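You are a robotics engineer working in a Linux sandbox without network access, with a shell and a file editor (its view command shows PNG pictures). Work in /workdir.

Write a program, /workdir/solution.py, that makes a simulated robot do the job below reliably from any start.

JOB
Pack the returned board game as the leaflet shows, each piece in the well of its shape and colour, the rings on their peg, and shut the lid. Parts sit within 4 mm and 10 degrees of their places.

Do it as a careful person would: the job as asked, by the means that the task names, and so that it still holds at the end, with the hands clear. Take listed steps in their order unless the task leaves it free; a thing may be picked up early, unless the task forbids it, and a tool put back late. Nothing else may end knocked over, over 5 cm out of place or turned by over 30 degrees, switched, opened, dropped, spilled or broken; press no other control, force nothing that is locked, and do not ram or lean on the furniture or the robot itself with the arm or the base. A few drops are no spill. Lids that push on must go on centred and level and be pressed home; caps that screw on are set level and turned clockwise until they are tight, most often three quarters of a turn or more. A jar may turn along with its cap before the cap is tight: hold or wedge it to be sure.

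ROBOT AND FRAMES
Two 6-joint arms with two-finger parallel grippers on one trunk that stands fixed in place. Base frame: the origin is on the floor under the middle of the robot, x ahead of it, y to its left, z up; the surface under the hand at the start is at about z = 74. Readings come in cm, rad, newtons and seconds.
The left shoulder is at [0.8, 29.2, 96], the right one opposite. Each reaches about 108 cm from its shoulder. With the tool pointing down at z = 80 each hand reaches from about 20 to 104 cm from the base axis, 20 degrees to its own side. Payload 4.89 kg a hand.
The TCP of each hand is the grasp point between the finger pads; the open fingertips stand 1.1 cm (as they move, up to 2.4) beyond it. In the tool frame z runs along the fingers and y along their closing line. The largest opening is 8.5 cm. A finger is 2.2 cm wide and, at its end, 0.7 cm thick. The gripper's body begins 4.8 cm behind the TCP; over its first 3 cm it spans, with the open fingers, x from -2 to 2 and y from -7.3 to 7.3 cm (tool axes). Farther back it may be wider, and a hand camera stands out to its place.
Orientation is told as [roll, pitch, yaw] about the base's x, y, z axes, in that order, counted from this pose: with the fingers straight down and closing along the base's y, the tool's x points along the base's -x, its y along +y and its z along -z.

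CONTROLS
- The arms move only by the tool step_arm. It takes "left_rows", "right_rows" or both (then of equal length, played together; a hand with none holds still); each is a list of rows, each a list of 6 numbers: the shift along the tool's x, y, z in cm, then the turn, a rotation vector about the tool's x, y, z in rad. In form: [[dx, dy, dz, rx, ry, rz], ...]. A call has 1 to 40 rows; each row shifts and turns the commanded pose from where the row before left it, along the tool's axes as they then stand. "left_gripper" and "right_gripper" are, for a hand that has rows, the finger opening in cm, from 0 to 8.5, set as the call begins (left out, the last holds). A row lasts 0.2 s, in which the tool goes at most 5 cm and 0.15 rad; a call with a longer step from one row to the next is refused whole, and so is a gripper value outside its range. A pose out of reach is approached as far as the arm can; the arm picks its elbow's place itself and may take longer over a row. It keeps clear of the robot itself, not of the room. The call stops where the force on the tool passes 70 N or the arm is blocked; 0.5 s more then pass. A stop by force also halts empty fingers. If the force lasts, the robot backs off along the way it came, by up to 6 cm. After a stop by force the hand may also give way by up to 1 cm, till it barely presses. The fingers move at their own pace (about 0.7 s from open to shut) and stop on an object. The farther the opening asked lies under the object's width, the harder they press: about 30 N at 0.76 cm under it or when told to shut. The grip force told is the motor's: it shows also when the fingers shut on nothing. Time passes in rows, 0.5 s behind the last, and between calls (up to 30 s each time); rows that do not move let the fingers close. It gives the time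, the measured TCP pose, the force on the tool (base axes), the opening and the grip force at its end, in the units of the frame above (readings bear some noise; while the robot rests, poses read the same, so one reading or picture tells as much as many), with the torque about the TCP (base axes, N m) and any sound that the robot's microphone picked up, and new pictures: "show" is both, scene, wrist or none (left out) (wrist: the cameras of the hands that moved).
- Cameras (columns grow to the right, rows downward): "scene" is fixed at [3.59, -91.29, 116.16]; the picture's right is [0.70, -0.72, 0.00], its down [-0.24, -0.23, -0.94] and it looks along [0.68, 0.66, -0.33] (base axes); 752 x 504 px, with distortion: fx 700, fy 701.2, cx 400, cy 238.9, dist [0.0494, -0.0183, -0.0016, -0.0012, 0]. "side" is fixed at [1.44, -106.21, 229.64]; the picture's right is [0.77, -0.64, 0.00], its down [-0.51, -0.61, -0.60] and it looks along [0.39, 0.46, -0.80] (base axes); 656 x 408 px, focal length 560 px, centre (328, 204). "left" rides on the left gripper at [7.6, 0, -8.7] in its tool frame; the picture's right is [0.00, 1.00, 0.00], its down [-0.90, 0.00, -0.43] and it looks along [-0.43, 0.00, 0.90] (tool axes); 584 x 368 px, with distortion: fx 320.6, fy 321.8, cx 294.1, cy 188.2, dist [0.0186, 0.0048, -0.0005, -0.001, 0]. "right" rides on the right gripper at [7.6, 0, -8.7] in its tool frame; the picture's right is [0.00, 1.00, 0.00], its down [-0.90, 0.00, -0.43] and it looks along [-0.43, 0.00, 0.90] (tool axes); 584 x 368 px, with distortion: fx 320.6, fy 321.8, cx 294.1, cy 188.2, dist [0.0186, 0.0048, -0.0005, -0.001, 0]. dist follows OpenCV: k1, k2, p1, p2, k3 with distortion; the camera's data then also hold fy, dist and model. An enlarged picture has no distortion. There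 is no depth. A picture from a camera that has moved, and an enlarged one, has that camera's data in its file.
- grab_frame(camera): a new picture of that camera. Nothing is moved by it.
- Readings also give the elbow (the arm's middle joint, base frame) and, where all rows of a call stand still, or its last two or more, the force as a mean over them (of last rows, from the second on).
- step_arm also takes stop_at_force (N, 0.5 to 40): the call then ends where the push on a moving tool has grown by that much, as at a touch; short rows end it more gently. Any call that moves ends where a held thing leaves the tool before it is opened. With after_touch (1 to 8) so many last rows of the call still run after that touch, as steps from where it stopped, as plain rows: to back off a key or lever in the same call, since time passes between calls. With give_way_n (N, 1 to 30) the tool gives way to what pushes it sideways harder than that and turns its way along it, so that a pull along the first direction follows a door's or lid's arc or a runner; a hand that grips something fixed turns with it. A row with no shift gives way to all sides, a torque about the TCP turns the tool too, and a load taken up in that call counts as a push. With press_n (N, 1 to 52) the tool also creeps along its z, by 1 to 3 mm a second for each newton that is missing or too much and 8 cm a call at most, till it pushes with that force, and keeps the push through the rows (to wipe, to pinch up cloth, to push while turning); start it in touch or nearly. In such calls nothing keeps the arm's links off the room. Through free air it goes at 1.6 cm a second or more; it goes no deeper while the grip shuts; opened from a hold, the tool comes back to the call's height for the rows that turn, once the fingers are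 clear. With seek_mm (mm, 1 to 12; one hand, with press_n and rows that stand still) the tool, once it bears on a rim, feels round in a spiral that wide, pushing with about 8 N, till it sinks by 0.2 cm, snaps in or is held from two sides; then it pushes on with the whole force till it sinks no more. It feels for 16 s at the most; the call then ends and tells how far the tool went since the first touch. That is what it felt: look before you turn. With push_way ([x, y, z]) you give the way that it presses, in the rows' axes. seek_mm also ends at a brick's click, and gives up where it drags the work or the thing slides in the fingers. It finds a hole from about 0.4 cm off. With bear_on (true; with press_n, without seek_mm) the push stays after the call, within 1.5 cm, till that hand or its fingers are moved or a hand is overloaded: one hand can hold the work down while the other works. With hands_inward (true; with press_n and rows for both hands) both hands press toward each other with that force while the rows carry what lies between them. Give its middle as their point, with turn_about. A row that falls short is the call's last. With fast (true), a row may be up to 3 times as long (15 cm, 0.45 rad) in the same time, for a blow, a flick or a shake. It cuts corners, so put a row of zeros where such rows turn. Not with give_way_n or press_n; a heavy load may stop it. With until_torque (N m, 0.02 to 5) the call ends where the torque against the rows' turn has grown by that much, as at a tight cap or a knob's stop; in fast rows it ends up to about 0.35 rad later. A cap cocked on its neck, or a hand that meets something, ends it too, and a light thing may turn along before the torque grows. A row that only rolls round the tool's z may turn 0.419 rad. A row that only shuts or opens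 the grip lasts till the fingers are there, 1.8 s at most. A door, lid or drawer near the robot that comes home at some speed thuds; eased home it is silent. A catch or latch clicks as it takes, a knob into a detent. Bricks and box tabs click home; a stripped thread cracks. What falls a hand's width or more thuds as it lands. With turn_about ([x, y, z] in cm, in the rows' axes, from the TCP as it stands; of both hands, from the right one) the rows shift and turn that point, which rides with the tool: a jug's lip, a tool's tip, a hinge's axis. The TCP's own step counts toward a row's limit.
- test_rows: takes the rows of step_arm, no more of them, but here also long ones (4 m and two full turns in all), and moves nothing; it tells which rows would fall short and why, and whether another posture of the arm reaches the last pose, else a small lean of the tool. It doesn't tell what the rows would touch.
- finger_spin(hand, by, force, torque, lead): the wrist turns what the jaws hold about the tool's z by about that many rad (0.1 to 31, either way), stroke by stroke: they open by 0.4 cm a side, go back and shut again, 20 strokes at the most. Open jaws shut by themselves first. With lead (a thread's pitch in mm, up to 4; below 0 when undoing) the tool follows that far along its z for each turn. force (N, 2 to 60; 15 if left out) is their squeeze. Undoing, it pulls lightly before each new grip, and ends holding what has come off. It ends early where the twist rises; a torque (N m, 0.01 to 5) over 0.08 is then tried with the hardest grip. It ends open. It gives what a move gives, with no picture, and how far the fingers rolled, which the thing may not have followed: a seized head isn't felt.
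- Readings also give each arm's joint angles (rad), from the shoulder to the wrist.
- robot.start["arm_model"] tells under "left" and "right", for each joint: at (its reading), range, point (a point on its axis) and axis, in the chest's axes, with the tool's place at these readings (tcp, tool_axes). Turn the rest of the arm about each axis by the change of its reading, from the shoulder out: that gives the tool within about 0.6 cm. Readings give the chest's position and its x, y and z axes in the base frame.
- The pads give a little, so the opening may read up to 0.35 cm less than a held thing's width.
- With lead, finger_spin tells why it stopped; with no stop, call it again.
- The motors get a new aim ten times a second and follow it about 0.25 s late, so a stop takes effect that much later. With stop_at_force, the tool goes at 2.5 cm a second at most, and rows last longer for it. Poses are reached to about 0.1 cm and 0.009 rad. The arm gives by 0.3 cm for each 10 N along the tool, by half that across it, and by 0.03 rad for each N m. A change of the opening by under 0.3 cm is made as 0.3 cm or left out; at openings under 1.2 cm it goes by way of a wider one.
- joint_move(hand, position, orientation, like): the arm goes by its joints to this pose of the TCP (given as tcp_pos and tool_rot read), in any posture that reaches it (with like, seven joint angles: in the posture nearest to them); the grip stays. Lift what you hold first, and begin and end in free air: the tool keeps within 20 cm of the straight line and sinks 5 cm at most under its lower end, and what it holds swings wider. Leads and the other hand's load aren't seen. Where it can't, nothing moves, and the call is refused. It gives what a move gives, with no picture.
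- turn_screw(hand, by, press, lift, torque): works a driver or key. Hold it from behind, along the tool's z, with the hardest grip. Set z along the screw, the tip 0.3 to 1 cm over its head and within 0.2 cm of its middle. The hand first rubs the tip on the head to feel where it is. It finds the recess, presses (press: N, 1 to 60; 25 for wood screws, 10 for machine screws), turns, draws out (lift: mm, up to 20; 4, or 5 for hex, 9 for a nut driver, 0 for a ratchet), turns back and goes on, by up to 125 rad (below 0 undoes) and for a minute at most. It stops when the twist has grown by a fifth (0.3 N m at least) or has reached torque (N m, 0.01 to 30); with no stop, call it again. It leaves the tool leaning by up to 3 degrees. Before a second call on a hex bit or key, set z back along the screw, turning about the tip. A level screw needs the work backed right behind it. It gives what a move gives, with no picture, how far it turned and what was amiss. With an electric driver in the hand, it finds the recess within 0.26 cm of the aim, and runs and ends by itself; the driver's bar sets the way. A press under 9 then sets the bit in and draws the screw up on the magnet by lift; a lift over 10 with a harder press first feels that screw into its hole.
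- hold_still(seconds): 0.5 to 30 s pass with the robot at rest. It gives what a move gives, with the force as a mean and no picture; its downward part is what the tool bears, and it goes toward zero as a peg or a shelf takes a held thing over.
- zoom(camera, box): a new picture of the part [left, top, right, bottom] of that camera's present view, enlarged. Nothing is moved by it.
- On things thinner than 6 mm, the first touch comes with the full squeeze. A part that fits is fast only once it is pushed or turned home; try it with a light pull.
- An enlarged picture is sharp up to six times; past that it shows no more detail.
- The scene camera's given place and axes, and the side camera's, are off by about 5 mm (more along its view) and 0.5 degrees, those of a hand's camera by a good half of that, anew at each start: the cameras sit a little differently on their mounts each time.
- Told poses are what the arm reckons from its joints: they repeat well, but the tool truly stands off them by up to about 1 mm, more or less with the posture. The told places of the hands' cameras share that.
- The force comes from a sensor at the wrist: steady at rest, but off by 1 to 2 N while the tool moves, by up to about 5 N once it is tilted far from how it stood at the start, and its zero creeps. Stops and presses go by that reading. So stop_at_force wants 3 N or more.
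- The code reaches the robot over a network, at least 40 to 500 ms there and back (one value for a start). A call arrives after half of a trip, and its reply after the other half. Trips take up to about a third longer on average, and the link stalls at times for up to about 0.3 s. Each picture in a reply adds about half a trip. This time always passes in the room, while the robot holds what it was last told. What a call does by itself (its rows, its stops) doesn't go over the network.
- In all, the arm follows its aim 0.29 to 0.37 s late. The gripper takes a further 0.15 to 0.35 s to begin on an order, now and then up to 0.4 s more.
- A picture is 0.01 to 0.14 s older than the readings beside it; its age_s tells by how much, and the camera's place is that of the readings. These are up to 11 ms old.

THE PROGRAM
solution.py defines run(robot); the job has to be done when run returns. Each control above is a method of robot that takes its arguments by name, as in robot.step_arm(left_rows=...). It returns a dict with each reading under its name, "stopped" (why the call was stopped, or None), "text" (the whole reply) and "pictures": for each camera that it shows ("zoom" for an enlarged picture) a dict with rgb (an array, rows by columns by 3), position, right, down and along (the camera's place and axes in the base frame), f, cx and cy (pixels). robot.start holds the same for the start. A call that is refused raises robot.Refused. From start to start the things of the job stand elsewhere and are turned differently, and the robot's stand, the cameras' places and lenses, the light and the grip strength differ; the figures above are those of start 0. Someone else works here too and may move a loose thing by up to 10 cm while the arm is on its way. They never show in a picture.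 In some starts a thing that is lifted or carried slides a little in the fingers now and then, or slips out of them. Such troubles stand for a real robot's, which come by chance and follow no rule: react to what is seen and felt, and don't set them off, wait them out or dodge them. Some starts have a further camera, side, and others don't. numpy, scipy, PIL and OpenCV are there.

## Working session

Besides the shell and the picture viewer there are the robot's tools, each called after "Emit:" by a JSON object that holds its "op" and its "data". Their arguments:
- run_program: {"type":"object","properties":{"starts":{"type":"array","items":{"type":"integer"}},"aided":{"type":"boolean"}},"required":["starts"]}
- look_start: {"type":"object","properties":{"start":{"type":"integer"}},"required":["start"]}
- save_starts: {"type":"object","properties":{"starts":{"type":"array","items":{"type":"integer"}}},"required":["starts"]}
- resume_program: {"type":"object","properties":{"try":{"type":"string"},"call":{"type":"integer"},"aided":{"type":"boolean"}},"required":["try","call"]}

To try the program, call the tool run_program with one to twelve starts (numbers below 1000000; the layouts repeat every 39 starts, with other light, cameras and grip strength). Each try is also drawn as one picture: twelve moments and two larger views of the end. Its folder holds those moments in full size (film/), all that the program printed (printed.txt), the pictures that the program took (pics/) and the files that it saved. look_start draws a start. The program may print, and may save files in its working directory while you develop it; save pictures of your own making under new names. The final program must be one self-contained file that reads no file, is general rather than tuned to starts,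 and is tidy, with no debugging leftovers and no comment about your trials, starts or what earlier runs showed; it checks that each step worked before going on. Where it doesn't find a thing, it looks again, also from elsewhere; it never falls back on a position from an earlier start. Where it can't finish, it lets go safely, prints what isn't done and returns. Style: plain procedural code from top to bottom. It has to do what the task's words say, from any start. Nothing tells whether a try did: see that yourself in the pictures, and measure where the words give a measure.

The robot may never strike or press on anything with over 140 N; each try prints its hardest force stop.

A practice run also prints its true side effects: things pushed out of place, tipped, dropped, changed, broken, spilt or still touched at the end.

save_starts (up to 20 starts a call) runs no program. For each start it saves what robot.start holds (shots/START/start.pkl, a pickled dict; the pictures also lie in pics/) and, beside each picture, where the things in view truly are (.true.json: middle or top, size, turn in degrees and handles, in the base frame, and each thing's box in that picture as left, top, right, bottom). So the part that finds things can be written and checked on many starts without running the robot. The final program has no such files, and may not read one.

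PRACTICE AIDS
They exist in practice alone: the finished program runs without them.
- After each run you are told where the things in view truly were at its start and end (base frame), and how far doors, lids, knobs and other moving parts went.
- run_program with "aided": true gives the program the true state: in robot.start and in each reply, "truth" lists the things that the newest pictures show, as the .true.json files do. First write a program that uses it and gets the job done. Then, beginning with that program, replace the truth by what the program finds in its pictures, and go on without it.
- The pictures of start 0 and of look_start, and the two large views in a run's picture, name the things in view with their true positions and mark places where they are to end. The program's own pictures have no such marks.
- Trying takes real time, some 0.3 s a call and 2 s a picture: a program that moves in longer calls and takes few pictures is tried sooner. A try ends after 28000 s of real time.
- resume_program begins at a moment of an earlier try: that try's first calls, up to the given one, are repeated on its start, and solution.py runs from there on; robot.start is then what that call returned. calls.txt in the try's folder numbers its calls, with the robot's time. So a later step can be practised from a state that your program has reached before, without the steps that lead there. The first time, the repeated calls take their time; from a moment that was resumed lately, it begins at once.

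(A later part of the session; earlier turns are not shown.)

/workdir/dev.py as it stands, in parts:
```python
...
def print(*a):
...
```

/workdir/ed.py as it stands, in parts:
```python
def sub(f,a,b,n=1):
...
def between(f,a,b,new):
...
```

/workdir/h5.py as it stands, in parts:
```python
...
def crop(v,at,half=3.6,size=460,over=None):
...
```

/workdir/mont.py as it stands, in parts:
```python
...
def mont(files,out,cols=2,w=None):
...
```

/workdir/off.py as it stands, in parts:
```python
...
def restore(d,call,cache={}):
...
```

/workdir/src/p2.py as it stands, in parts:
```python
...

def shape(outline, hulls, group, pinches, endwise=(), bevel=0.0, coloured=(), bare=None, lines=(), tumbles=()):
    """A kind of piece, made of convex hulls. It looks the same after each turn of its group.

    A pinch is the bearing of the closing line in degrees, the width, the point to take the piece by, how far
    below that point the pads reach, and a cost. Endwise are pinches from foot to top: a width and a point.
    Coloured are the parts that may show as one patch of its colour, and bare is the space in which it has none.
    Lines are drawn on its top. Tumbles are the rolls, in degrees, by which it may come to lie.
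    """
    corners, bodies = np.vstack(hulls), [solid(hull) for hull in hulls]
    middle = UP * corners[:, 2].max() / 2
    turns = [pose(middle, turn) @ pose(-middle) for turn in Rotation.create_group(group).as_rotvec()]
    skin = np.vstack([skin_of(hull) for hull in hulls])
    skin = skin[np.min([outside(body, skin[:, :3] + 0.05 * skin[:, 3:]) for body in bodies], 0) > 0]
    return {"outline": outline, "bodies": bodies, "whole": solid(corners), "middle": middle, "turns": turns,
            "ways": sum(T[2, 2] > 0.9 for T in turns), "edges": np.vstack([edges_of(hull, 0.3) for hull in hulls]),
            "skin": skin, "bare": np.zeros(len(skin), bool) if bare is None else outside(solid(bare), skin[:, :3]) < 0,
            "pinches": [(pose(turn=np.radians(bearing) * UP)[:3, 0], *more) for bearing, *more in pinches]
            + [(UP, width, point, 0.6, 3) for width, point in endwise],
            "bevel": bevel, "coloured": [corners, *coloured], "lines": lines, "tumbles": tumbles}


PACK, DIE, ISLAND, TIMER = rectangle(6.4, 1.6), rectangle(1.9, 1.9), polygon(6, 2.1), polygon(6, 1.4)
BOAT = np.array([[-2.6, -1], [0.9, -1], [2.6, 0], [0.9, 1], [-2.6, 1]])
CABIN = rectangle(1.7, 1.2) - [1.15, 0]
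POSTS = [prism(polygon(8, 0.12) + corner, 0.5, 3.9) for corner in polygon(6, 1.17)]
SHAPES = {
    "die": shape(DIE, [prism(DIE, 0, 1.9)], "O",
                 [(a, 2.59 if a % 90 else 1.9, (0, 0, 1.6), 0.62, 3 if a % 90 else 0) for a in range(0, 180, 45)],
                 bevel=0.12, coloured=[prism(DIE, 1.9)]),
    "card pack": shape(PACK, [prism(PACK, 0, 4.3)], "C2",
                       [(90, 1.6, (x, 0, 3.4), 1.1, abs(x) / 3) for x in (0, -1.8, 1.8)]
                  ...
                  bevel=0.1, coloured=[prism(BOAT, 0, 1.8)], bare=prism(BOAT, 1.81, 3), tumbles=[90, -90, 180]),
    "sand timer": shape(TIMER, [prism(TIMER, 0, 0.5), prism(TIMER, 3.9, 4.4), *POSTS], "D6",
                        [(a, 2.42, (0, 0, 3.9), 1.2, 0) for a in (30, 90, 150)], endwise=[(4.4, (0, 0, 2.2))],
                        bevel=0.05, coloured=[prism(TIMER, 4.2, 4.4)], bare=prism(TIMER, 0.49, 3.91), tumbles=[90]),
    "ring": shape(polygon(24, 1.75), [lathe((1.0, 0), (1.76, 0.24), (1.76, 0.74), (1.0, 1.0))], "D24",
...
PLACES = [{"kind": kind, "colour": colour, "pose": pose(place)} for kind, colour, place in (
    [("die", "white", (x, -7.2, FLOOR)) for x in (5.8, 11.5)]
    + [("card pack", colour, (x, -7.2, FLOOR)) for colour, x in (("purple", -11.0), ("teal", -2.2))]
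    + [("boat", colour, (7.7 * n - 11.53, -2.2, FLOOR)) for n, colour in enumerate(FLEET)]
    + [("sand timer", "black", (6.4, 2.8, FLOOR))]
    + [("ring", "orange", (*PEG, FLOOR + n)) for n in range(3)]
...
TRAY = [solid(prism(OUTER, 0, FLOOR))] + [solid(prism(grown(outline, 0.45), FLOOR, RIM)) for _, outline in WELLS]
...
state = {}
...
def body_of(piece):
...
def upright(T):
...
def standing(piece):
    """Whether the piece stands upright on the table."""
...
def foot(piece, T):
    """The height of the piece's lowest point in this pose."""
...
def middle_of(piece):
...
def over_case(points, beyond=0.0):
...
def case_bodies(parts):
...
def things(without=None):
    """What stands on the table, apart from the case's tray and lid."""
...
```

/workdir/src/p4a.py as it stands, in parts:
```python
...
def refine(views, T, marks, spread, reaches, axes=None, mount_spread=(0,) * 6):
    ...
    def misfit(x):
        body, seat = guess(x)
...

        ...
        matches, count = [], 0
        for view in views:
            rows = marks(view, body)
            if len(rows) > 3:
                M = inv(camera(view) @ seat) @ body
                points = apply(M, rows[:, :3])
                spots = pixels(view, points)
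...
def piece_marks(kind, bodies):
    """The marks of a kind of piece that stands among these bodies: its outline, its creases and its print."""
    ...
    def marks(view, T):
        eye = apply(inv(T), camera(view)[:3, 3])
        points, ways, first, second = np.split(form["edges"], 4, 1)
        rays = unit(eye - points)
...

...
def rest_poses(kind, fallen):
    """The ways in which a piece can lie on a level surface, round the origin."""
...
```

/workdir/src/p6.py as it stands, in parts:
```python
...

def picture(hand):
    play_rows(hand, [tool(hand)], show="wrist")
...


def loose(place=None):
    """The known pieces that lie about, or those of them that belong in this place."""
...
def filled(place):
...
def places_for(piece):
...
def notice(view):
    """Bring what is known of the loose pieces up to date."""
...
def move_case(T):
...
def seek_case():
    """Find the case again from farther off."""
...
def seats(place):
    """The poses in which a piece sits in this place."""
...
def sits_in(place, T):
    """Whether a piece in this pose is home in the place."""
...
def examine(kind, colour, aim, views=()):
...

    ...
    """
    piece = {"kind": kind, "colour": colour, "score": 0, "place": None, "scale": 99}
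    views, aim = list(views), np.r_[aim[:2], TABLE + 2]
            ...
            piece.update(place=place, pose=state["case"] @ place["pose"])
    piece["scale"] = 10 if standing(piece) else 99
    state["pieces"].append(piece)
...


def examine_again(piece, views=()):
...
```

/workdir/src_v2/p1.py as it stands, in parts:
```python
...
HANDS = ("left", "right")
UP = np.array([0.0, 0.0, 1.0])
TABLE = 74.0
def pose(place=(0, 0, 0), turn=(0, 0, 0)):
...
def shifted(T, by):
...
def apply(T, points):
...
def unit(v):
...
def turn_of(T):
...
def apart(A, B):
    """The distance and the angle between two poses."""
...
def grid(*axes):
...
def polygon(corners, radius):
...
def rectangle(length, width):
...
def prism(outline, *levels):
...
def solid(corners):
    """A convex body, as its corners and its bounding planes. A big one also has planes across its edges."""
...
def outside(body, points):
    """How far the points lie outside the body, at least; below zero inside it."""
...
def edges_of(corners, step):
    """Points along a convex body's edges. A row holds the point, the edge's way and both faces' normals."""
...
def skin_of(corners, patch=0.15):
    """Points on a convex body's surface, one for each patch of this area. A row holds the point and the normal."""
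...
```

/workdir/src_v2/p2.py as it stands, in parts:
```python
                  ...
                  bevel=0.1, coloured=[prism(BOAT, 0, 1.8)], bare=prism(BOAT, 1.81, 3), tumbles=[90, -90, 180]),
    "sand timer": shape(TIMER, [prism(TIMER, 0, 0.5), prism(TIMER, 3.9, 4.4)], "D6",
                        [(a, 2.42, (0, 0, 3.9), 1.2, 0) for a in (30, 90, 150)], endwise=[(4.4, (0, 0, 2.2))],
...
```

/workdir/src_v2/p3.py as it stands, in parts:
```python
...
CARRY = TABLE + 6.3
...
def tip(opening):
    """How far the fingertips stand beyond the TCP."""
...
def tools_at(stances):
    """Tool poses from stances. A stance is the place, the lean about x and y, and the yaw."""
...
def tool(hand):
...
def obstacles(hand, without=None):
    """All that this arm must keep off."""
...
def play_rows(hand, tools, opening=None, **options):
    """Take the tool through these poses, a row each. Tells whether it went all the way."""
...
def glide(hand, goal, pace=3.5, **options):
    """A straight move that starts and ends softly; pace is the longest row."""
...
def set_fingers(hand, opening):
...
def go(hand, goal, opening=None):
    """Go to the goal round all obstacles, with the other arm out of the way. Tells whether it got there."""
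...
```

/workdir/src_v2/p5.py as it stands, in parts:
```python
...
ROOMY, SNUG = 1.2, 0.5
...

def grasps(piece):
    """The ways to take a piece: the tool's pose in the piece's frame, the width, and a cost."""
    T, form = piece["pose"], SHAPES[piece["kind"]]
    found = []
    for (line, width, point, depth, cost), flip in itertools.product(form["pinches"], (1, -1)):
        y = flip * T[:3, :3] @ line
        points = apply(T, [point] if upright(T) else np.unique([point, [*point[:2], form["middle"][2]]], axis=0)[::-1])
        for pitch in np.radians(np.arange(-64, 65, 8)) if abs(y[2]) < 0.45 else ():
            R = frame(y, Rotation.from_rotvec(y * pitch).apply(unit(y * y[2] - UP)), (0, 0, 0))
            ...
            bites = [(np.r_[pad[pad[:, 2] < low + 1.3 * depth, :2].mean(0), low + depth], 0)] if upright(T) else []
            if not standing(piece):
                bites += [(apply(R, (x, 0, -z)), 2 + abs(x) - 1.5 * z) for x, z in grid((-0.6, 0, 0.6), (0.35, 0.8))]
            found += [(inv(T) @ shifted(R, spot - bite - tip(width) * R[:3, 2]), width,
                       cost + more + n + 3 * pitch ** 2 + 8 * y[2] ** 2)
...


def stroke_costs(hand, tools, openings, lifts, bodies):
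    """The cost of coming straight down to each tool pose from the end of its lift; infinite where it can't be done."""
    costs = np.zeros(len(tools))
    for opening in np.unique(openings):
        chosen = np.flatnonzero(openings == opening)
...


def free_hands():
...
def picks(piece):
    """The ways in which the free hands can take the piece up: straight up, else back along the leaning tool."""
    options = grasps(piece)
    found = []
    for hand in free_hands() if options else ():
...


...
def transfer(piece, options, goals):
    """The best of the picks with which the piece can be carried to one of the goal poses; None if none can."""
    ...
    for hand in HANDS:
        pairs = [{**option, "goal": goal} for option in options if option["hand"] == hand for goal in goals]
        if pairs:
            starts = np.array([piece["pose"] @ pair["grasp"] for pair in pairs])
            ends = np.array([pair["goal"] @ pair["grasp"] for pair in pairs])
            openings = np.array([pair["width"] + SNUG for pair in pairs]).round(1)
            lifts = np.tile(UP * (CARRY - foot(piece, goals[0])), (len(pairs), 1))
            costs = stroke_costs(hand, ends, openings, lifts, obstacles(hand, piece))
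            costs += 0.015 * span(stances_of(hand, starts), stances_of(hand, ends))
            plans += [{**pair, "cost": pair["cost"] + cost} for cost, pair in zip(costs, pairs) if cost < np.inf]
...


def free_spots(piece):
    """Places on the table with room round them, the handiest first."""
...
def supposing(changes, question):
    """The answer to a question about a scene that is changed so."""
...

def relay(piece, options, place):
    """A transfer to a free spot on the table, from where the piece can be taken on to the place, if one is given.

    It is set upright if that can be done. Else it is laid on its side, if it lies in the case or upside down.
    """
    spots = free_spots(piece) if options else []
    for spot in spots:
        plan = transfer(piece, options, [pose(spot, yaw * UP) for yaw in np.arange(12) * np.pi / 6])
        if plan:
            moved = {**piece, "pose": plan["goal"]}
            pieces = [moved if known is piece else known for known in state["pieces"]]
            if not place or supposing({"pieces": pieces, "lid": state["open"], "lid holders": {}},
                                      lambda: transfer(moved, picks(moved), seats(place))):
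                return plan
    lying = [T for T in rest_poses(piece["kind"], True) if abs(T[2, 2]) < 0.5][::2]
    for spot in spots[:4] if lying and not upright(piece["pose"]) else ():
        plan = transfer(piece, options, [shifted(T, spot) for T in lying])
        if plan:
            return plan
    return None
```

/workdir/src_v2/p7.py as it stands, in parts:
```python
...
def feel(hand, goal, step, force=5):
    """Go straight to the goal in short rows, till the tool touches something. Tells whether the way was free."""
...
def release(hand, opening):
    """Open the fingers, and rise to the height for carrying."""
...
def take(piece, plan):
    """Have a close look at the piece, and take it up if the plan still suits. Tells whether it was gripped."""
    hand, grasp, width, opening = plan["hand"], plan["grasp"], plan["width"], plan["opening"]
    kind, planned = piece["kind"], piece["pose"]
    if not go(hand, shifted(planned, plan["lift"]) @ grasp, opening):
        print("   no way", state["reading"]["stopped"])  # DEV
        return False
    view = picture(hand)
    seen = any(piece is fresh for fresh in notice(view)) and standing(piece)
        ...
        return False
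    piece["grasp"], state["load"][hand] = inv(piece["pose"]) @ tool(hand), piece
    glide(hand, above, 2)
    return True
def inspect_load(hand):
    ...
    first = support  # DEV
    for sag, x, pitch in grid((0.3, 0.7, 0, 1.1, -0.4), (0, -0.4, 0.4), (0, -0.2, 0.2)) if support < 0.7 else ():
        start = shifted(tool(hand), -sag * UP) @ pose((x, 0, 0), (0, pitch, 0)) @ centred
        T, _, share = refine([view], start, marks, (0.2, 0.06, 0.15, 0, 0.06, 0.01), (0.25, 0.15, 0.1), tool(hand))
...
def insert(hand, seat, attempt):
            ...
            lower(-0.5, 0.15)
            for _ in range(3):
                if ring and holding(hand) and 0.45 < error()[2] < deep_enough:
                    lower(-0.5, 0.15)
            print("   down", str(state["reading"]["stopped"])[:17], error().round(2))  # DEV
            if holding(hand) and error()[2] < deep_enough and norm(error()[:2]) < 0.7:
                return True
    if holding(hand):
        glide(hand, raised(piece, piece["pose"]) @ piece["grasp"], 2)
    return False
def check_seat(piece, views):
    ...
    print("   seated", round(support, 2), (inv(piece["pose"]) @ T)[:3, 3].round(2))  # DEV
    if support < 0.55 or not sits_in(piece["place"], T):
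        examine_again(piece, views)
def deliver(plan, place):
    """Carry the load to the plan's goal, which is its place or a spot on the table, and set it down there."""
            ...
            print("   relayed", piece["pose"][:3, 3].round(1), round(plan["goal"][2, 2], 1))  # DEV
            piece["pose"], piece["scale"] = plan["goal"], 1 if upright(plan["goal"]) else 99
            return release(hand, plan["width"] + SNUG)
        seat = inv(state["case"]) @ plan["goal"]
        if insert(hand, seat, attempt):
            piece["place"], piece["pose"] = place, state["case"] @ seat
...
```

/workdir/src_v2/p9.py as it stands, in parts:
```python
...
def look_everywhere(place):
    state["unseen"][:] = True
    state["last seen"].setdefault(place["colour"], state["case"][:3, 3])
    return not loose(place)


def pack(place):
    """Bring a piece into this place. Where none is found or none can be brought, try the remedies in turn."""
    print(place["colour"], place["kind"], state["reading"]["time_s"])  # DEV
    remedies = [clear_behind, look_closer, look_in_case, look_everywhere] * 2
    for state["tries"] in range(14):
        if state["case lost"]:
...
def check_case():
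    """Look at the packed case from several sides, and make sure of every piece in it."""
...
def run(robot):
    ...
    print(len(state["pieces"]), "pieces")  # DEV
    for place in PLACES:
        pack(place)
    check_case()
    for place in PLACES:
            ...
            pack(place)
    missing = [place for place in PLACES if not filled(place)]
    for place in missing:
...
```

```bash
cd /workdir; export OMP_NUM_THREADS=1; grep -A60 "^black sand" runs/014_start2/dev.txt | grep -v "case" | head -50 | cut -c1-100; echo; grep -A22 "^black sand" runs/016_start12/dev.txt | grep -v "case" | cut -c1-100
```

```text
black sand timer 522.2
   search sand timer [ 72. -16.  75.] 150 None
   search sand timer [ 80. -16.  75.] 150 None
   search sand timer [ 64. -16.  75.] 150 None
  [picture at call 194, t 533.6]
   search sand timer [ 84. -22.  75.] 150 right
   search sand timer [ 88. -16.  75.] 150 None
   search sand timer [ 56. -16.  75.] 150 None
  [picture at call 196, t 539.8]
   search sand timer [90. -8. 75.] 150 right
  [picture at call 199, t 556.2]
   search sand timer [ 96. -32.  75.] 135 right
  [picture at call 202, t 573.0]
   search sand timer [84. 12. 75.] 114 right
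   search sand timer [108. -32.  75.] 107 None
   search sand timer [102.   8.  75.] 103 None
  [picture at call 204, t 582.6]
   search sand timer [ 78. -62.  75.] 100 right
  [picture at call 206, t 590.8]
   search sand timer [110.   8.  75.] 96 right
   search sand timer [92. 26. 75.] 78 None
   search sand timer [ 96. -64.  75.] 76 None
   search sand timer [116.  10.  75.] 75 None
   no plan []
   behind 0 17 (np.float64(15.223373741763593), 'left', array([ 1.  , 19.5 ,  0.96,  0.35,  1.  ]))
  [picture at call 212, t 635.7]
   ajar 0.79 0.23
  [picture at call 214, t 644.1]
   search sand timer [ 72. -16.  75.] 120 right
  [picture at call 216, t 652.2]
   fit 0.77 True 0.0
   take right [ 71.5 -17.5] 0.62 0.11 0.05 0 1.3
  [picture at call 224, t 672.5]
   load 0.9 0.9 [ 0.03  0.04 -0.  ] [ 0.  0. -0.]
   relayed [62. 18. 74.] 1.0
  [picture at call 236, t 723.5]
  [picture at call 239, t 735.2]
   fit 0.74 True 0.0
   take left [62. 18.] 0.61 0.1 0.01 8 1.2
  [picture at call 246, t 751.0]
   load 0.74 0.74 [-0.06  0.1   0.  ] [ 0. -0.  0.]
  [picture at call 249, t 756.3]
   load 0.6 0.7 [ 0.11  0.12 -0.49] [-0.   0.2  0. ]
  [picture at call 252, t 761.7]
   load 0.35 0.66 [-0.13  0.08  0.34] [ 0.  -0.2  0. ]
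  [picture at call 255, t 767.7]
   load 0.59 0.74 [ 0.21  0.08 -0.53] [-0.    0.19  0.  ]
  [picture at call 258, t 773.0]
   load 0.27 0.69 [-0.32  0.09  0.49] [-0.   -0.19 -0.  ]
  [picture at call 261, t 778.9]

black sand timer 821.8
  [picture at call 287, t 826.8]
   fit 0.79 True 0.0
   take right [ 94.1 -30.9] 0.66 0.05 0.01 8 1.2
  [picture at call 294, t 842.8]
   load 0.73 0.73 [ 0.05 -0.06  0.01] [-0. -0.  0.]
  [picture at call 297, t 847.7]
   load 0.6 0.69 [ 0.17 -0.09 -0.45] [ 0.    0.18 -0.  ]
  [picture at call 300, t 852.6]
   load 0.41 0.7 [-0.28 -0.08  0.4 ] [-0.   -0.18 -0.  ]
  [picture at call 303, t 858.0]
   load 0.57 0.57 [ 0.   -0.07  0.  ] [-0. -0.  0.]
   entry [-0.01 -0.03  1.1 ]
   down stopped in row 11 [-0.   -0.01 -0.02]
  [picture at call 309, t 869.6]
   seated 0.71 [ 0.03 -0.08  0.  ]
orange ring 869.6
  [picture at call 311, t 875.9]
```

```bash
cd /workdir; export OMP_NUM_THREADS=1; cat > h7.py <<'E'
exec(open('h5.py').read().split("if __name__")[0])
out=[]
for run,c in (('016_start12',294),('016_start12',297),('016_start12',300),('016_start12',303),('014_start2',246),('014_start2',249),('014_start2',252),('014_start5',None)):
    if c is None: continue
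    v=restore(run,c); h=v['hand']; p=[p for p in state['pieces'] if 'grasp' in p][0]; T=tool(h)@inv(p['grasp']); p['pose']=T
    out.append(crop(v,middle_of(p),3.5,460,[(apply(T,piece_marks(p['kind'],[])(v,T)[:,:3]),(255,0,255))]))
mont(out,'v/a.png',4,None)
E
python3 h7.py
```

```text
(no output)
```

View /workdir/v/a.png

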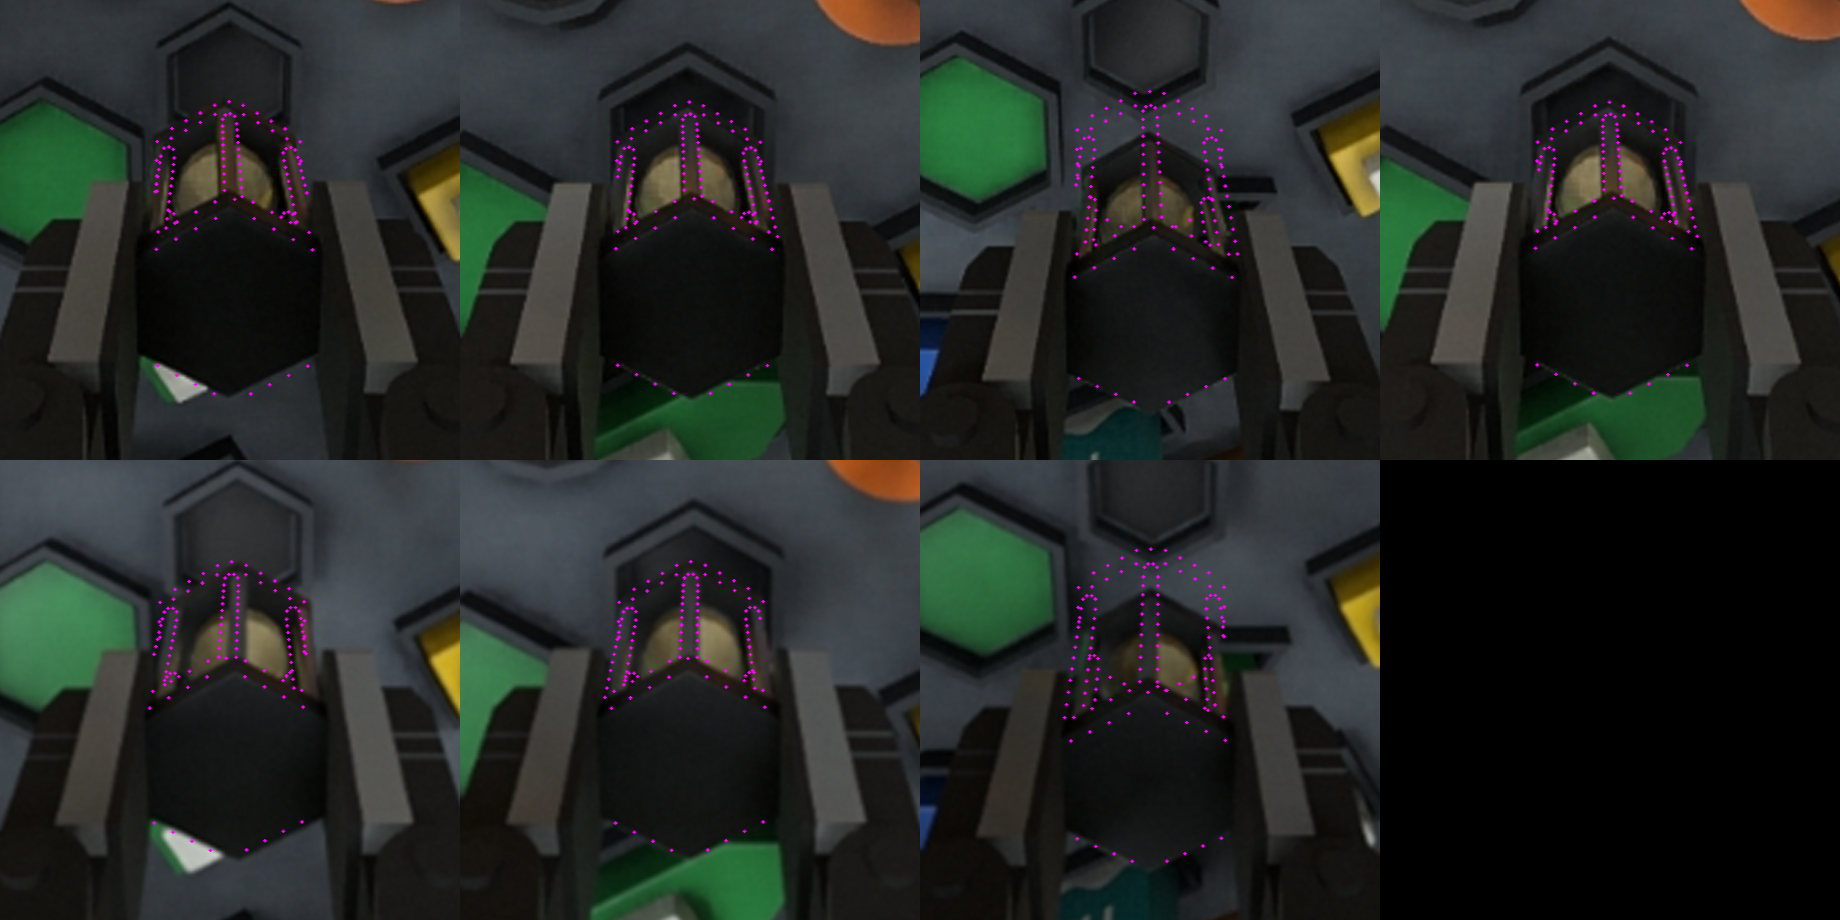

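```bash
cd /workdir; export OMP_NUM_THREADS=1; cat > e3.py <<'E'
from ed import *
# fine parts and per-kind sureness
between('p2.py','def shape(','PACK, DIE, ISLAND','''def shape(outline, hulls, group, pinches, endwise=(), bevel=0.0, coloured=(), bare=None, lines=(), tumbles=(),
          rods=(), sure=0.68):
    """A kind of piece, made of convex hulls and thin rods. It looks the same after each turn of its group.

    A pinch is the bearing of the closing line in degrees, the width, the point to take the piece by, how far
    below that point the pads reach, and a cost. Endwise are pinches from foot to top: a width and a point.
    Coloured are the parts that may show as one patch of its colour, and bare is the space in which it has none.
    Lines are drawn on its top. Tumbles are the rolls, in degrees, by which it may come to lie.
    Sure is the share of its edges that must show in its well for it to count as seen there.
    """
    corners, bodies = np.vstack(hulls), [solid(hull) for hull in [*hulls, *rods]]
    middle = UP * corners[:, 2].max() / 2
    turns = [pose(middle, turn) @ pose(-middle) for turn in Rotation.create_group(group).as_rotvec()]
    skin = np.vstack([skin_of(hull) for hull in [*hulls, *rods]])
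    skin = skin[np.min([outside(body, skin[:, :3] + 0.05 * skin[:, 3:]) for body in bodies], 0) > 0]
    return {"outline": outline, "bodies": bodies, "whole": solid(corners), "middle": middle, "turns": turns,
            "ways": sum(T[2, 2] > 0.9 for T in turns), "edges": np.vstack([edges_of(hull, 0.3) for hull in hulls]),
            "fine edges": np.vstack([edges_of(hull, 0.3) for hull in [*hulls, *rods]]),
            "skin": skin, "bare": np.zeros(len(skin), bool) if bare is None else outside(solid(bare), skin[:, :3]) < 0,
            "pinches": [(pose(turn=np.radians(bearing) * UP)[:3, 0], *more) for bearing, *more in pinches]
            + [(UP, width, point, 0.6, 3) for width, point in endwise],
            "bevel": bevel, "coloured": [corners, *coloured], "lines": lines, "tumbles": tumbles, "sure": sure}


''')
sub('p2.py',''', prism(TIMER, 3.9, 4.4), *POSTS], "D6",''',''', prism(TIMER, 3.9, 4.4)], "D6",''')
sub('p2.py','''bare=prism(TIMER, 0.49, 3.91), tumbles=[90]),''','''bare=prism(TIMER, 0.49, 3.91), tumbles=[90],
                        rods=[prism(polygon(8, 0.12) + corner, 0.5, 3.9) for corner in polygon(6, 1.17)], sure=0.55),''')
sub('p2.py','''POSTS = [prism(polygon(8, 0.12) + corner, 0.5, 3.9) for corner in polygon(6, 1.17)]
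''','')
sub('p2.py','''bevel=0.12, coloured=[prism(DIE, 1.9)]),''','''bevel=0.12, coloured=[prism(DIE, 1.9)], sure=0.85),''')
sub('p4a.py','''np.split(form["edges"], 4, 1)''','''np.split(form["fine edges" if norm(eye) < 35 else "edges"], 4, 1)''')
sub('p7.py','''    if support < 0.55 or not sits_in(piece["place"], T):''','''    if support < SHAPES[piece["kind"]]["sure"] or not sits_in(piece["place"], T):''')
sub('p7.py','''    for sag, x, pitch in grid((0.3, 0.7, 0, 1.1, -0.4), (0, -0.4, 0.4), (0, -0.2, 0.2)) if support < 0.7 else ():
''','''    ways = (0, -1, 1) if support < 0.7 else (0,)
    for sag, x, pitch in grid((0.3, 0.7, 0, 1.1, -0.4), ways, ways) * [1, 0.4, 0.2]:
''')
sub('p7.py','''    piece["grasp"], state["load"][hand] = inv(piece["pose"]) @ tool(hand), piece
''','''    piece["grasp"], piece["place"], state["load"][hand] = inv(piece["pose"]) @ tool(hand), None, piece
''')
sub('p7.py','''    kind, planned = piece["kind"], piece["pose"]
''','''    kind, planned = piece["kind"], piece["pose"]
    if not upright(planned) and piece["scale"] < EXAMINED:
        examine_again(piece)
        return False
''')
sub('p7.py','''            piece["pose"], piece["scale"] = plan["goal"], 1 if upright(plan["goal"]) else 99
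            return release(hand, plan["width"] + SNUG)
''','''            piece["pose"], piece["scale"] = plan["goal"], 1
            release(hand, plan["width"] + SNUG)
            return standing(piece) or examine_again(piece)
''')
sub('p6.py','''"place": None, "scale": 99}''','''"place": None}''')
sub('p6.py','''10 if standing(piece) else 99''','''10 if standing(piece) else EXAMINED''')
sub('p6.py','''def picture(hand):''','''EXAMINED = 99  # A piece's scale is that of the picture that it is known from, in pixels a cm.


def picture(hand):''')

# planning
sub('p5.py','''def grasps(piece):
    """The ways to take a piece: the tool's pose in the piece's frame, the width, and a cost."""
    T, form = piece["pose"], SHAPES[piece["kind"]]
    found = []
    for (line, width, point, depth, cost), flip in itertools.product(form["pinches"], (1, -1)):
        y = flip * T[:3, :3] @ line
        points = apply(T, [point] if upright(T) else np.unique([point, [*point[:2], form["middle"][2]]], axis=0)[::-1])
''','''def grasps(T, pinches, level=None):
    """The ways to take a thing in this pose: the tool's pose in the thing's frame, the width, and a cost.

    Given the level of its middle, the thing is taken to lie awkwardly, and slighter grips are tried as well.
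    """
    found = []
    for (line, width, point, depth, cost), flip in itertools.product(pinches, (1, -1)):
        y = flip * T[:3, :3] @ line
        points = apply(T, [point] if upright(T) else np.unique([point, [*point[:2], level]], axis=0)[::-1])
''')
sub('p5.py','''            if not standing(piece):
                bites += [(apply(R, (x, 0, -z)), 2 + abs(x) - 1.5 * z) for x, z in grid((-0.6, 0, 0.6), (0.35, 0.8))]
''','''            if level:
                offsets = grid((-0.55, 0, 0.55), (0.35, 0.75)) + state["dice"].uniform(-1, 1, (6, 2)) * [0.25, 0.15]
                bites += [(apply(R, (x, 0, -z)), 2 + abs(x) - 1.5 * z) for x, z in offsets]
''')
sub('p5.py','''    options = grasps(piece)
''','''    form = SHAPES[piece["kind"]]
    options = grasps(piece["pose"], form["pinches"], None if standing(piece) else form["middle"][2])
''')
sub('p5.py','''        pairs = [{**option, "goal": goal} for option in options if option["hand"] == hand for goal in goals]
''','''        pairs = [{**option, "goal": goal} for option in options if option["hand"] == hand for goal in goals
                 if goal[2] @ option["grasp"][:, 2] < -0.35]
''')
between('p5.py','def relay(',None,'''def relay(piece, options, place):
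    """A transfer to a free spot on the table, from where the piece can be taken on to the place, if one is given.

    It is set upright if that can be done. Else it is laid on its side, or just brought out of the case.
    """
    spots, yaws = free_spots(piece) if options else [], [pose(turn=yaw * UP) for yaw in np.arange(12) * np.pi / 6]
    for spot in spots:
        plan = transfer(piece, options, [shifted(T, spot) for T in yaws])
        if plan:
            moved = {**piece, "pose": plan["goal"]}
            pieces = [moved if known is piece else known for known in state["pieces"]]
            if not place or supposing({"pieces": pieces, "lid": state["open"], "lid holders": {}},
                                      lambda: transfer(moved, picks(moved), seats(place))):
                return plan
    form = SHAPES[piece["kind"]]
    lying = [T @ turn for T in rest_poses(piece["kind"], True)[::2] if abs(T[2, 2]) < 0.5 for turn in form["turns"][:6]]
    as_it_is = [T @ shifted(piece["pose"], TABLE * 0 - middle_of(piece) * [1, 1, 0] - UP * foot(piece, piece["pose"])) for T in yaws]
    for goals in [lying] * (not upright(piece["pose"])) + [as_it_is] * int(over_case(middle_of(piece))):
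        for spot in spots[:4]:
            plan = transfer(piece, options, [shifted(T, spot) for T in goals])
            if plan:
                return plan
    return None


'''.replace('TABLE * 0 - ','-'))

open('src/p8b.py','w').write('''# ---------------------------------------------------------------- making room

WALL_PINCHES = [(np.eye(3)[axis], 0.55, (x, y, 2.4), 0.6, 0) for axis, x, y in
                [(0, end * 16.33, y) for end in (-1, 1) for y in (-6, 0, 6)] + [(1, x, -10.83) for x in (-10, 0, 10)]]


def effort(place):
    """The cost of the easiest way to set a piece into this place in its turn; infinite if there is none."""
    before = itertools.takewhile(lambda earlier: earlier is not place, PLACES)
    seated = [{**earlier, "pose": state["case"] @ earlier["pose"]} for earlier in before]
    T = state["case"] @ place["pose"]
    holds, widths, costs = map(np.array, zip(*grasps(T, SHAPES[place["kind"]]["pinches"])))
    return min((costs + stroke_costs(hand, T @ holds, (widths + SNUG).round(1), UP * (CARRY - T[2, 3]),
                                     supposing({"pieces": seated}, lambda: obstacles(hand)))).min() for hand in HANDS)


def draw_case(place):
    """Where no hand can reach this place, draw the case a little nearer by its wall, and turn it a little."""
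    def efforts(T, places):
        return supposing({"case": T}, lambda: sum(min(effort(place), 30) for place in places))

    start = state["case"]
    if efforts(start, [place]) < 8:
        return False
    goals = [shifted(state["first case"] @ pose(turn=yaw * UP), (*shift, 0))
             for yaw in np.linspace(-0.38, 0.38, 5) for shift in polygon(12, 4.0)[4:9]]
    goals = [T for T in goals if efforts(T, [place]) < 8]
    if not goals:
        return False
    goal = min(goals, key=lambda T: efforts(T, [place for place in PLACES if not filled(place)]))
    way = [shifted(start @ pose(turn=share * turn_of(inv(start) @ goal)), share * (goal - start)[:3, 3])
           for share in (1 - np.cos(np.linspace(0, np.pi, 30))) / 2]
    swept = solid(np.vstack([apply(T, prism(rectangle(33.2, 27) + [0, 2.4], -9, 9)) for T in way[::7]]))
    print("   draw", (goal - start)[:2, 3].round(1), turn_of(inv(start) @ goal).round(2))  # DEV
    for piece in loose():
        if outside(swept, body_of(piece)["corners"]).min() < 1.5:
            barred = state["unseen"] | (outside(swept, state["cells"]) < 7)
            plan = supposing({"unseen": barred}, lambda: relay(piece, picks(piece), None))
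            if plan and take(piece, plan):
                deliver(plan, places_for(piece)[0])
    holds, _, costs = map(np.array, zip(*grasps(start, WALL_PINCHES)))
    costs = {hand: costs + sum(stroke_costs(hand, T @ holds, np.full(len(holds), 2.2), 6 * UP,
                                            supposing({"case": T}, lambda: obstacles(hand)))
                               for T in (start, goal)) for hand in HANDS}
    hand = min(HANDS, key=lambda hand: costs[hand].min())
    hold = holds[costs[hand].argmin()]
    print("   hold", hand, hold[:3, 3].round(1), round(costs[hand].min(), 1))  # DEV
    if costs[hand].min() == np.inf or not go(hand, shifted(start @ hold, 6 * UP), 2.2):
        return False
    if feel(hand, start @ hold, 0.4):
        set_fingers(hand, 0)
        play_rows(hand, [T @ hold for T in way], stop_at_force=20)
        move_case(tool(hand) @ inv(hold) and goal)
        set_fingers(hand, 2.2)
    glide(hand, shifted(tool(hand), 6 * UP), 2)
    seek_case()
    return True


def set_aside(place):
    """Put a neighbour on the table that keeps the fingers from a piece for this place."""
    for piece in loose(place):
        near = [known for known in state["pieces"] if 0 < norm(middle_of(known) - middle_of(piece)) < 9
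                and not (known["place"] and known["kind"] == "ring")]
        gains = [supposing({"pieces": [kept for kept in state["pieces"] if kept is not known]}, lambda: len(picks(piece)))
                 - 2 * len(picks(piece)) for known in near]
        print("   aside", [known["kind"] for known in near], gains)  # DEV
        for neighbour in [near[n] for n in np.argsort(gains)[::-1] if gains[n] > 2]:
            plan = relay(neighbour, picks(neighbour), None)
            if plan and take(neighbour, plan):
                deliver(plan, places_for(neighbour)[0])
                examine_again(piece)
                return True
    return False


def shoves(piece):
    """Short level moves after which the piece could be gripped, the most promising first."""
    points = apply(piece["pose"], SHAPES[piece["kind"]]["skin"][:, :3])

    def sunk(bodies, move):
        return np.any([outside(body, points + move) < -0.1 for body in bodies], 0).mean()

    found = []
    for way in prism(polygon(12, 1), 0) @ state["case"][:3, :3].T:
        lengths = list(itertools.takewhile(
            lambda length: sunk(things(piece), length * way) < sunk(things(piece), 0) + 0.04, np.arange(0.5, 3.1, 0.5)))
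        if len(lengths) > 1:
            move = lengths[-1] * way
            moved = {**piece, "pose": shifted(piece["pose"], move)}
            pieces = [moved if known is piece else known for known in state["pieces"]]
            merit = min(supposing({"pieces": pieces}, lambda: len(picks(moved))), 100) ** 0.3
            found.append((merit - 12 * sunk(case_bodies(TRAY), move) + state["dice"].random(), move))
    return [move for _, move in sorted(found, key=lambda entry: -entry[0])]


def touches(piece, move):
    """The best hand and tool pose to make this move with the shut fingertips, from behind the piece or on top of it."""
    skin, T = SHAPES[piece["kind"]]["skin"], piece["pose"]
    points, normals = apply(T, skin[:, :3]), skin[:, 3:] @ T[:3, :3].T
    merits = normals @ (0.6 * UP - unit(move)) - 0.4 * abs((points - middle_of(piece)) @ np.cross(unit(move), UP))
    chosen = state["dice"].permutation(np.flatnonzero((merits > 0.3) & (normals[:, 2] > -0.1)))[:30]
    turned = tools_at(grid([0], [0], [0], (-0.5, 0, 0.5), (-0.5, 0, 0.5), np.arange(12) * np.pi / 6))
    ends = prism(rectangle(2.2, 1.4), tip(0)) @ turned[:, :3, :3].transpose(0, 2, 1)
    tools = np.tile(turned, (len(chosen), 1, 1, 1))
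    for n, poses in zip(chosen, tools):
        shares = np.exp(-8 * ends @ normals[n])[..., None]
        poses[:, :3, 3] = points[n] + 0.25 * normals[n] - (shares * ends).sum(1) / shares.sum(1)
    tools, best = tools.reshape(-1, 4, 4), (np.inf, None, None)
    for hand in free_hands() if len(chosen) else ():
        shut, own = np.zeros(len(tools)), 3 * (1 + tools[:, 2, 2]) - 5 * np.repeat(merits[chosen], len(turned))
        costs = own + stroke_costs(hand, tools, shut, 6 * UP, obstacles(hand))
        for share in (0.5, 1):
            costs += stroke_costs(hand, pose(share * move) @ tools, shut, 6 * UP, obstacles(hand, piece)) / 2
        best = min(best, (costs.min(), hand, tools[costs.argmin()]), key=lambda entry: entry[0])
    return best[1:]


def nudge(place):
    """Push or draw a piece that can't be gripped where it lies to a spot where it can."""
    for piece in loose(place):
        for move in shoves(piece)[:4]:
            hand, T = touches(piece, move)
            if hand and go(hand, shifted(T, 6 * UP), 0):
                free = feel(hand, shifted(T, 1.5 * UP), 0.5) and feel(hand, shifted(T, -0.5 * UP), 0.15, 4)
                T = tool(hand)
                push = {"stop_at_force": 6} if free else {"press_n": 4, "push_way": (-T[2, :3]).tolist()}
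                play_rows(hand, [shifted(T, share * move) for share in np.linspace(0.1, 1.1, 11)], **push)
                print("   nudge", hand, free, (move @ state["case"][:3, :3]).round(1), ((tool(hand) - T)[:3, 3] @ state["case"][:3, :3]).round(1), str(state["reading"]["stopped"])[:40])  # DEV
                glide(hand, shifted(tool(hand), 6 * UP), 2)
                examine_again(piece)
                return True
    return False


'''.replace("move_case(tool(hand) @ inv(hold) and goal)","move_case(min(way, key=lambda T: apart(T @ hold, tool(hand))[0]))"))
sub('p5.py','''    costs = np.zeros(len(tools))
''','''    costs, lifts = np.zeros(len(tools)), np.broadcast_to(lifts, (len(tools), 3))
''')
sub('p5.py','''            lifts = np.tile(UP * (CARRY - foot(piece, goals[0])), (len(pairs), 1))
            costs = stroke_costs(hand, ends, openings, lifts, obstacles(hand, piece))
''','''            costs = stroke_costs(hand, ends, openings, UP * (CARRY - foot(piece, goals[0])), obstacles(hand, piece))
''')
sub('p6.py','''    for view in views:
        notice(view)
    return True
''','''    for view in views:
        notice(view)
    state["first case"] = state["case"]
    return True
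''')
sub('p9.py','''    state["unseen"][:] = True
    state["last seen"].setdefault(place["colour"], state["case"][:3, 3])
    return not loose(place)
''','''    if loose(place):
        return False
    state["unseen"][:] = True
    state["last seen"].setdefault(place["colour"], state["case"][:3, 3])
    return True
''')
sub('p9.py','''    remedies = [clear_behind, look_closer, look_in_case, look_everywhere] * 2
    for state["tries"] in range(14):''','''    remedies = [draw_case, clear_behind, look_closer, nudge, set_aside, nudge, look_in_case, look_everywhere] * 2
    for state["tries"] in range(18):''')
between('p9.py','''    for place in PLACES:
        pack(place)
''','''    missing = ''','''    for _ in range(3):
        for place in PLACES:
            if not filled(place):
                pack(place)
        check_case()
        if all(map(filled, PLACES)):
            break
''')
E
python3 e3.py; cat build.sh; cat mk.sh; cat resume.sh
```

```text
#!/bin/bash
# joins the parts and the recorder; DROPS = share of test drops
cd /workdir; cat src/p1.py src/p2.py src/p3.py "$@" dev.py | sed "s/DROP = DROPS/DROP = ${DROPS:-0}/; s/^BUDGET = 1000/BUDGET = ${BUDGET:-1000}/" > solution.py; python3 -m py_compile solution.py; python3 -m pyflakes solution.py 2>/dev/null
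#!/bin/bash
cd /workdir; ./build.sh src/p4*.py src/p[5-9].py
#!/bin/bash
# usage: resume.sh RUN PICTURECALL 'python body'
cd /workdir
cat > /tmp/t_res.py <<F
def run(robot):
    import pickle
    state.update(pickle.loads(pickle.load(open("/workdir/runs/$1/states.pkl", "rb"))[$2]))
    state.update(robot=robot, reading=robot.start); state.setdefault("lid holders", {})
    for p in state["pieces"]:
        if p["place"]: p["place"] = [q for q in PLACES if np.allclose(q["pose"], p["place"]["pose"])][0]
    lenses = pickle.load(open("/workdir/runs/$1/log.pkl", "rb"))[0]["pictures"]
    robot.start["pictures"] = lenses
$(echo "$3" | sed 's/^/    /')
F
./build.sh src/p4*.py src/p[5-9].py /tmp/t_res.py
```

```bash
cd /workdir && cat mk.sh && cat resume.sh && ls src && wc -l src/*.py
```

```text
#!/bin/bash
cd /workdir; ./build.sh src/p4*.py src/p[5-9].py
#!/bin/bash
# usage: resume.sh RUN PICTURECALL 'python body'
cd /workdir
cat > /tmp/t_res.py <<F
def run(robot):
    import pickle
    state.update(pickle.loads(pickle.load(open("/workdir/runs/$1/states.pkl", "rb"))[$2]))
    state.update(robot=robot, reading=robot.start); state.setdefault("lid holders", {})
    for p in state["pieces"]:
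        if p["place"]: p["place"] = [q for q in PLACES if np.allclose(q["pose"], p["place"]["pose"])][0]
    lenses = pickle.load(open("/workdir/runs/$1/log.pkl", "rb"))[0]["pictures"]
    robot.start["pictures"] = lenses
$(echo "$3" | sed 's/^/    /')
F
./build.sh src/p4*.py src/p[5-9].py /tmp/t_res.py
p1.py
p2.py
p3.py
p4a.py
p4b.py
p5.py
p6.py
p7.py
p8.py
p8b.py
p9.py
t_run.py
t_survey.py
   162 src/p1.py
   133 src/p2.py
   238 src/p3.py
   392 src/p4a.py
   123 src/p4b.py
   154 src/p5.py
   280 src/p6.py
   190 src/p7.py
   164 src/p8.py
   135 src/p8b.py
    73 src/p9.py
    11 src/t_run.py
    11 src/t_survey.py
  2066 total
```

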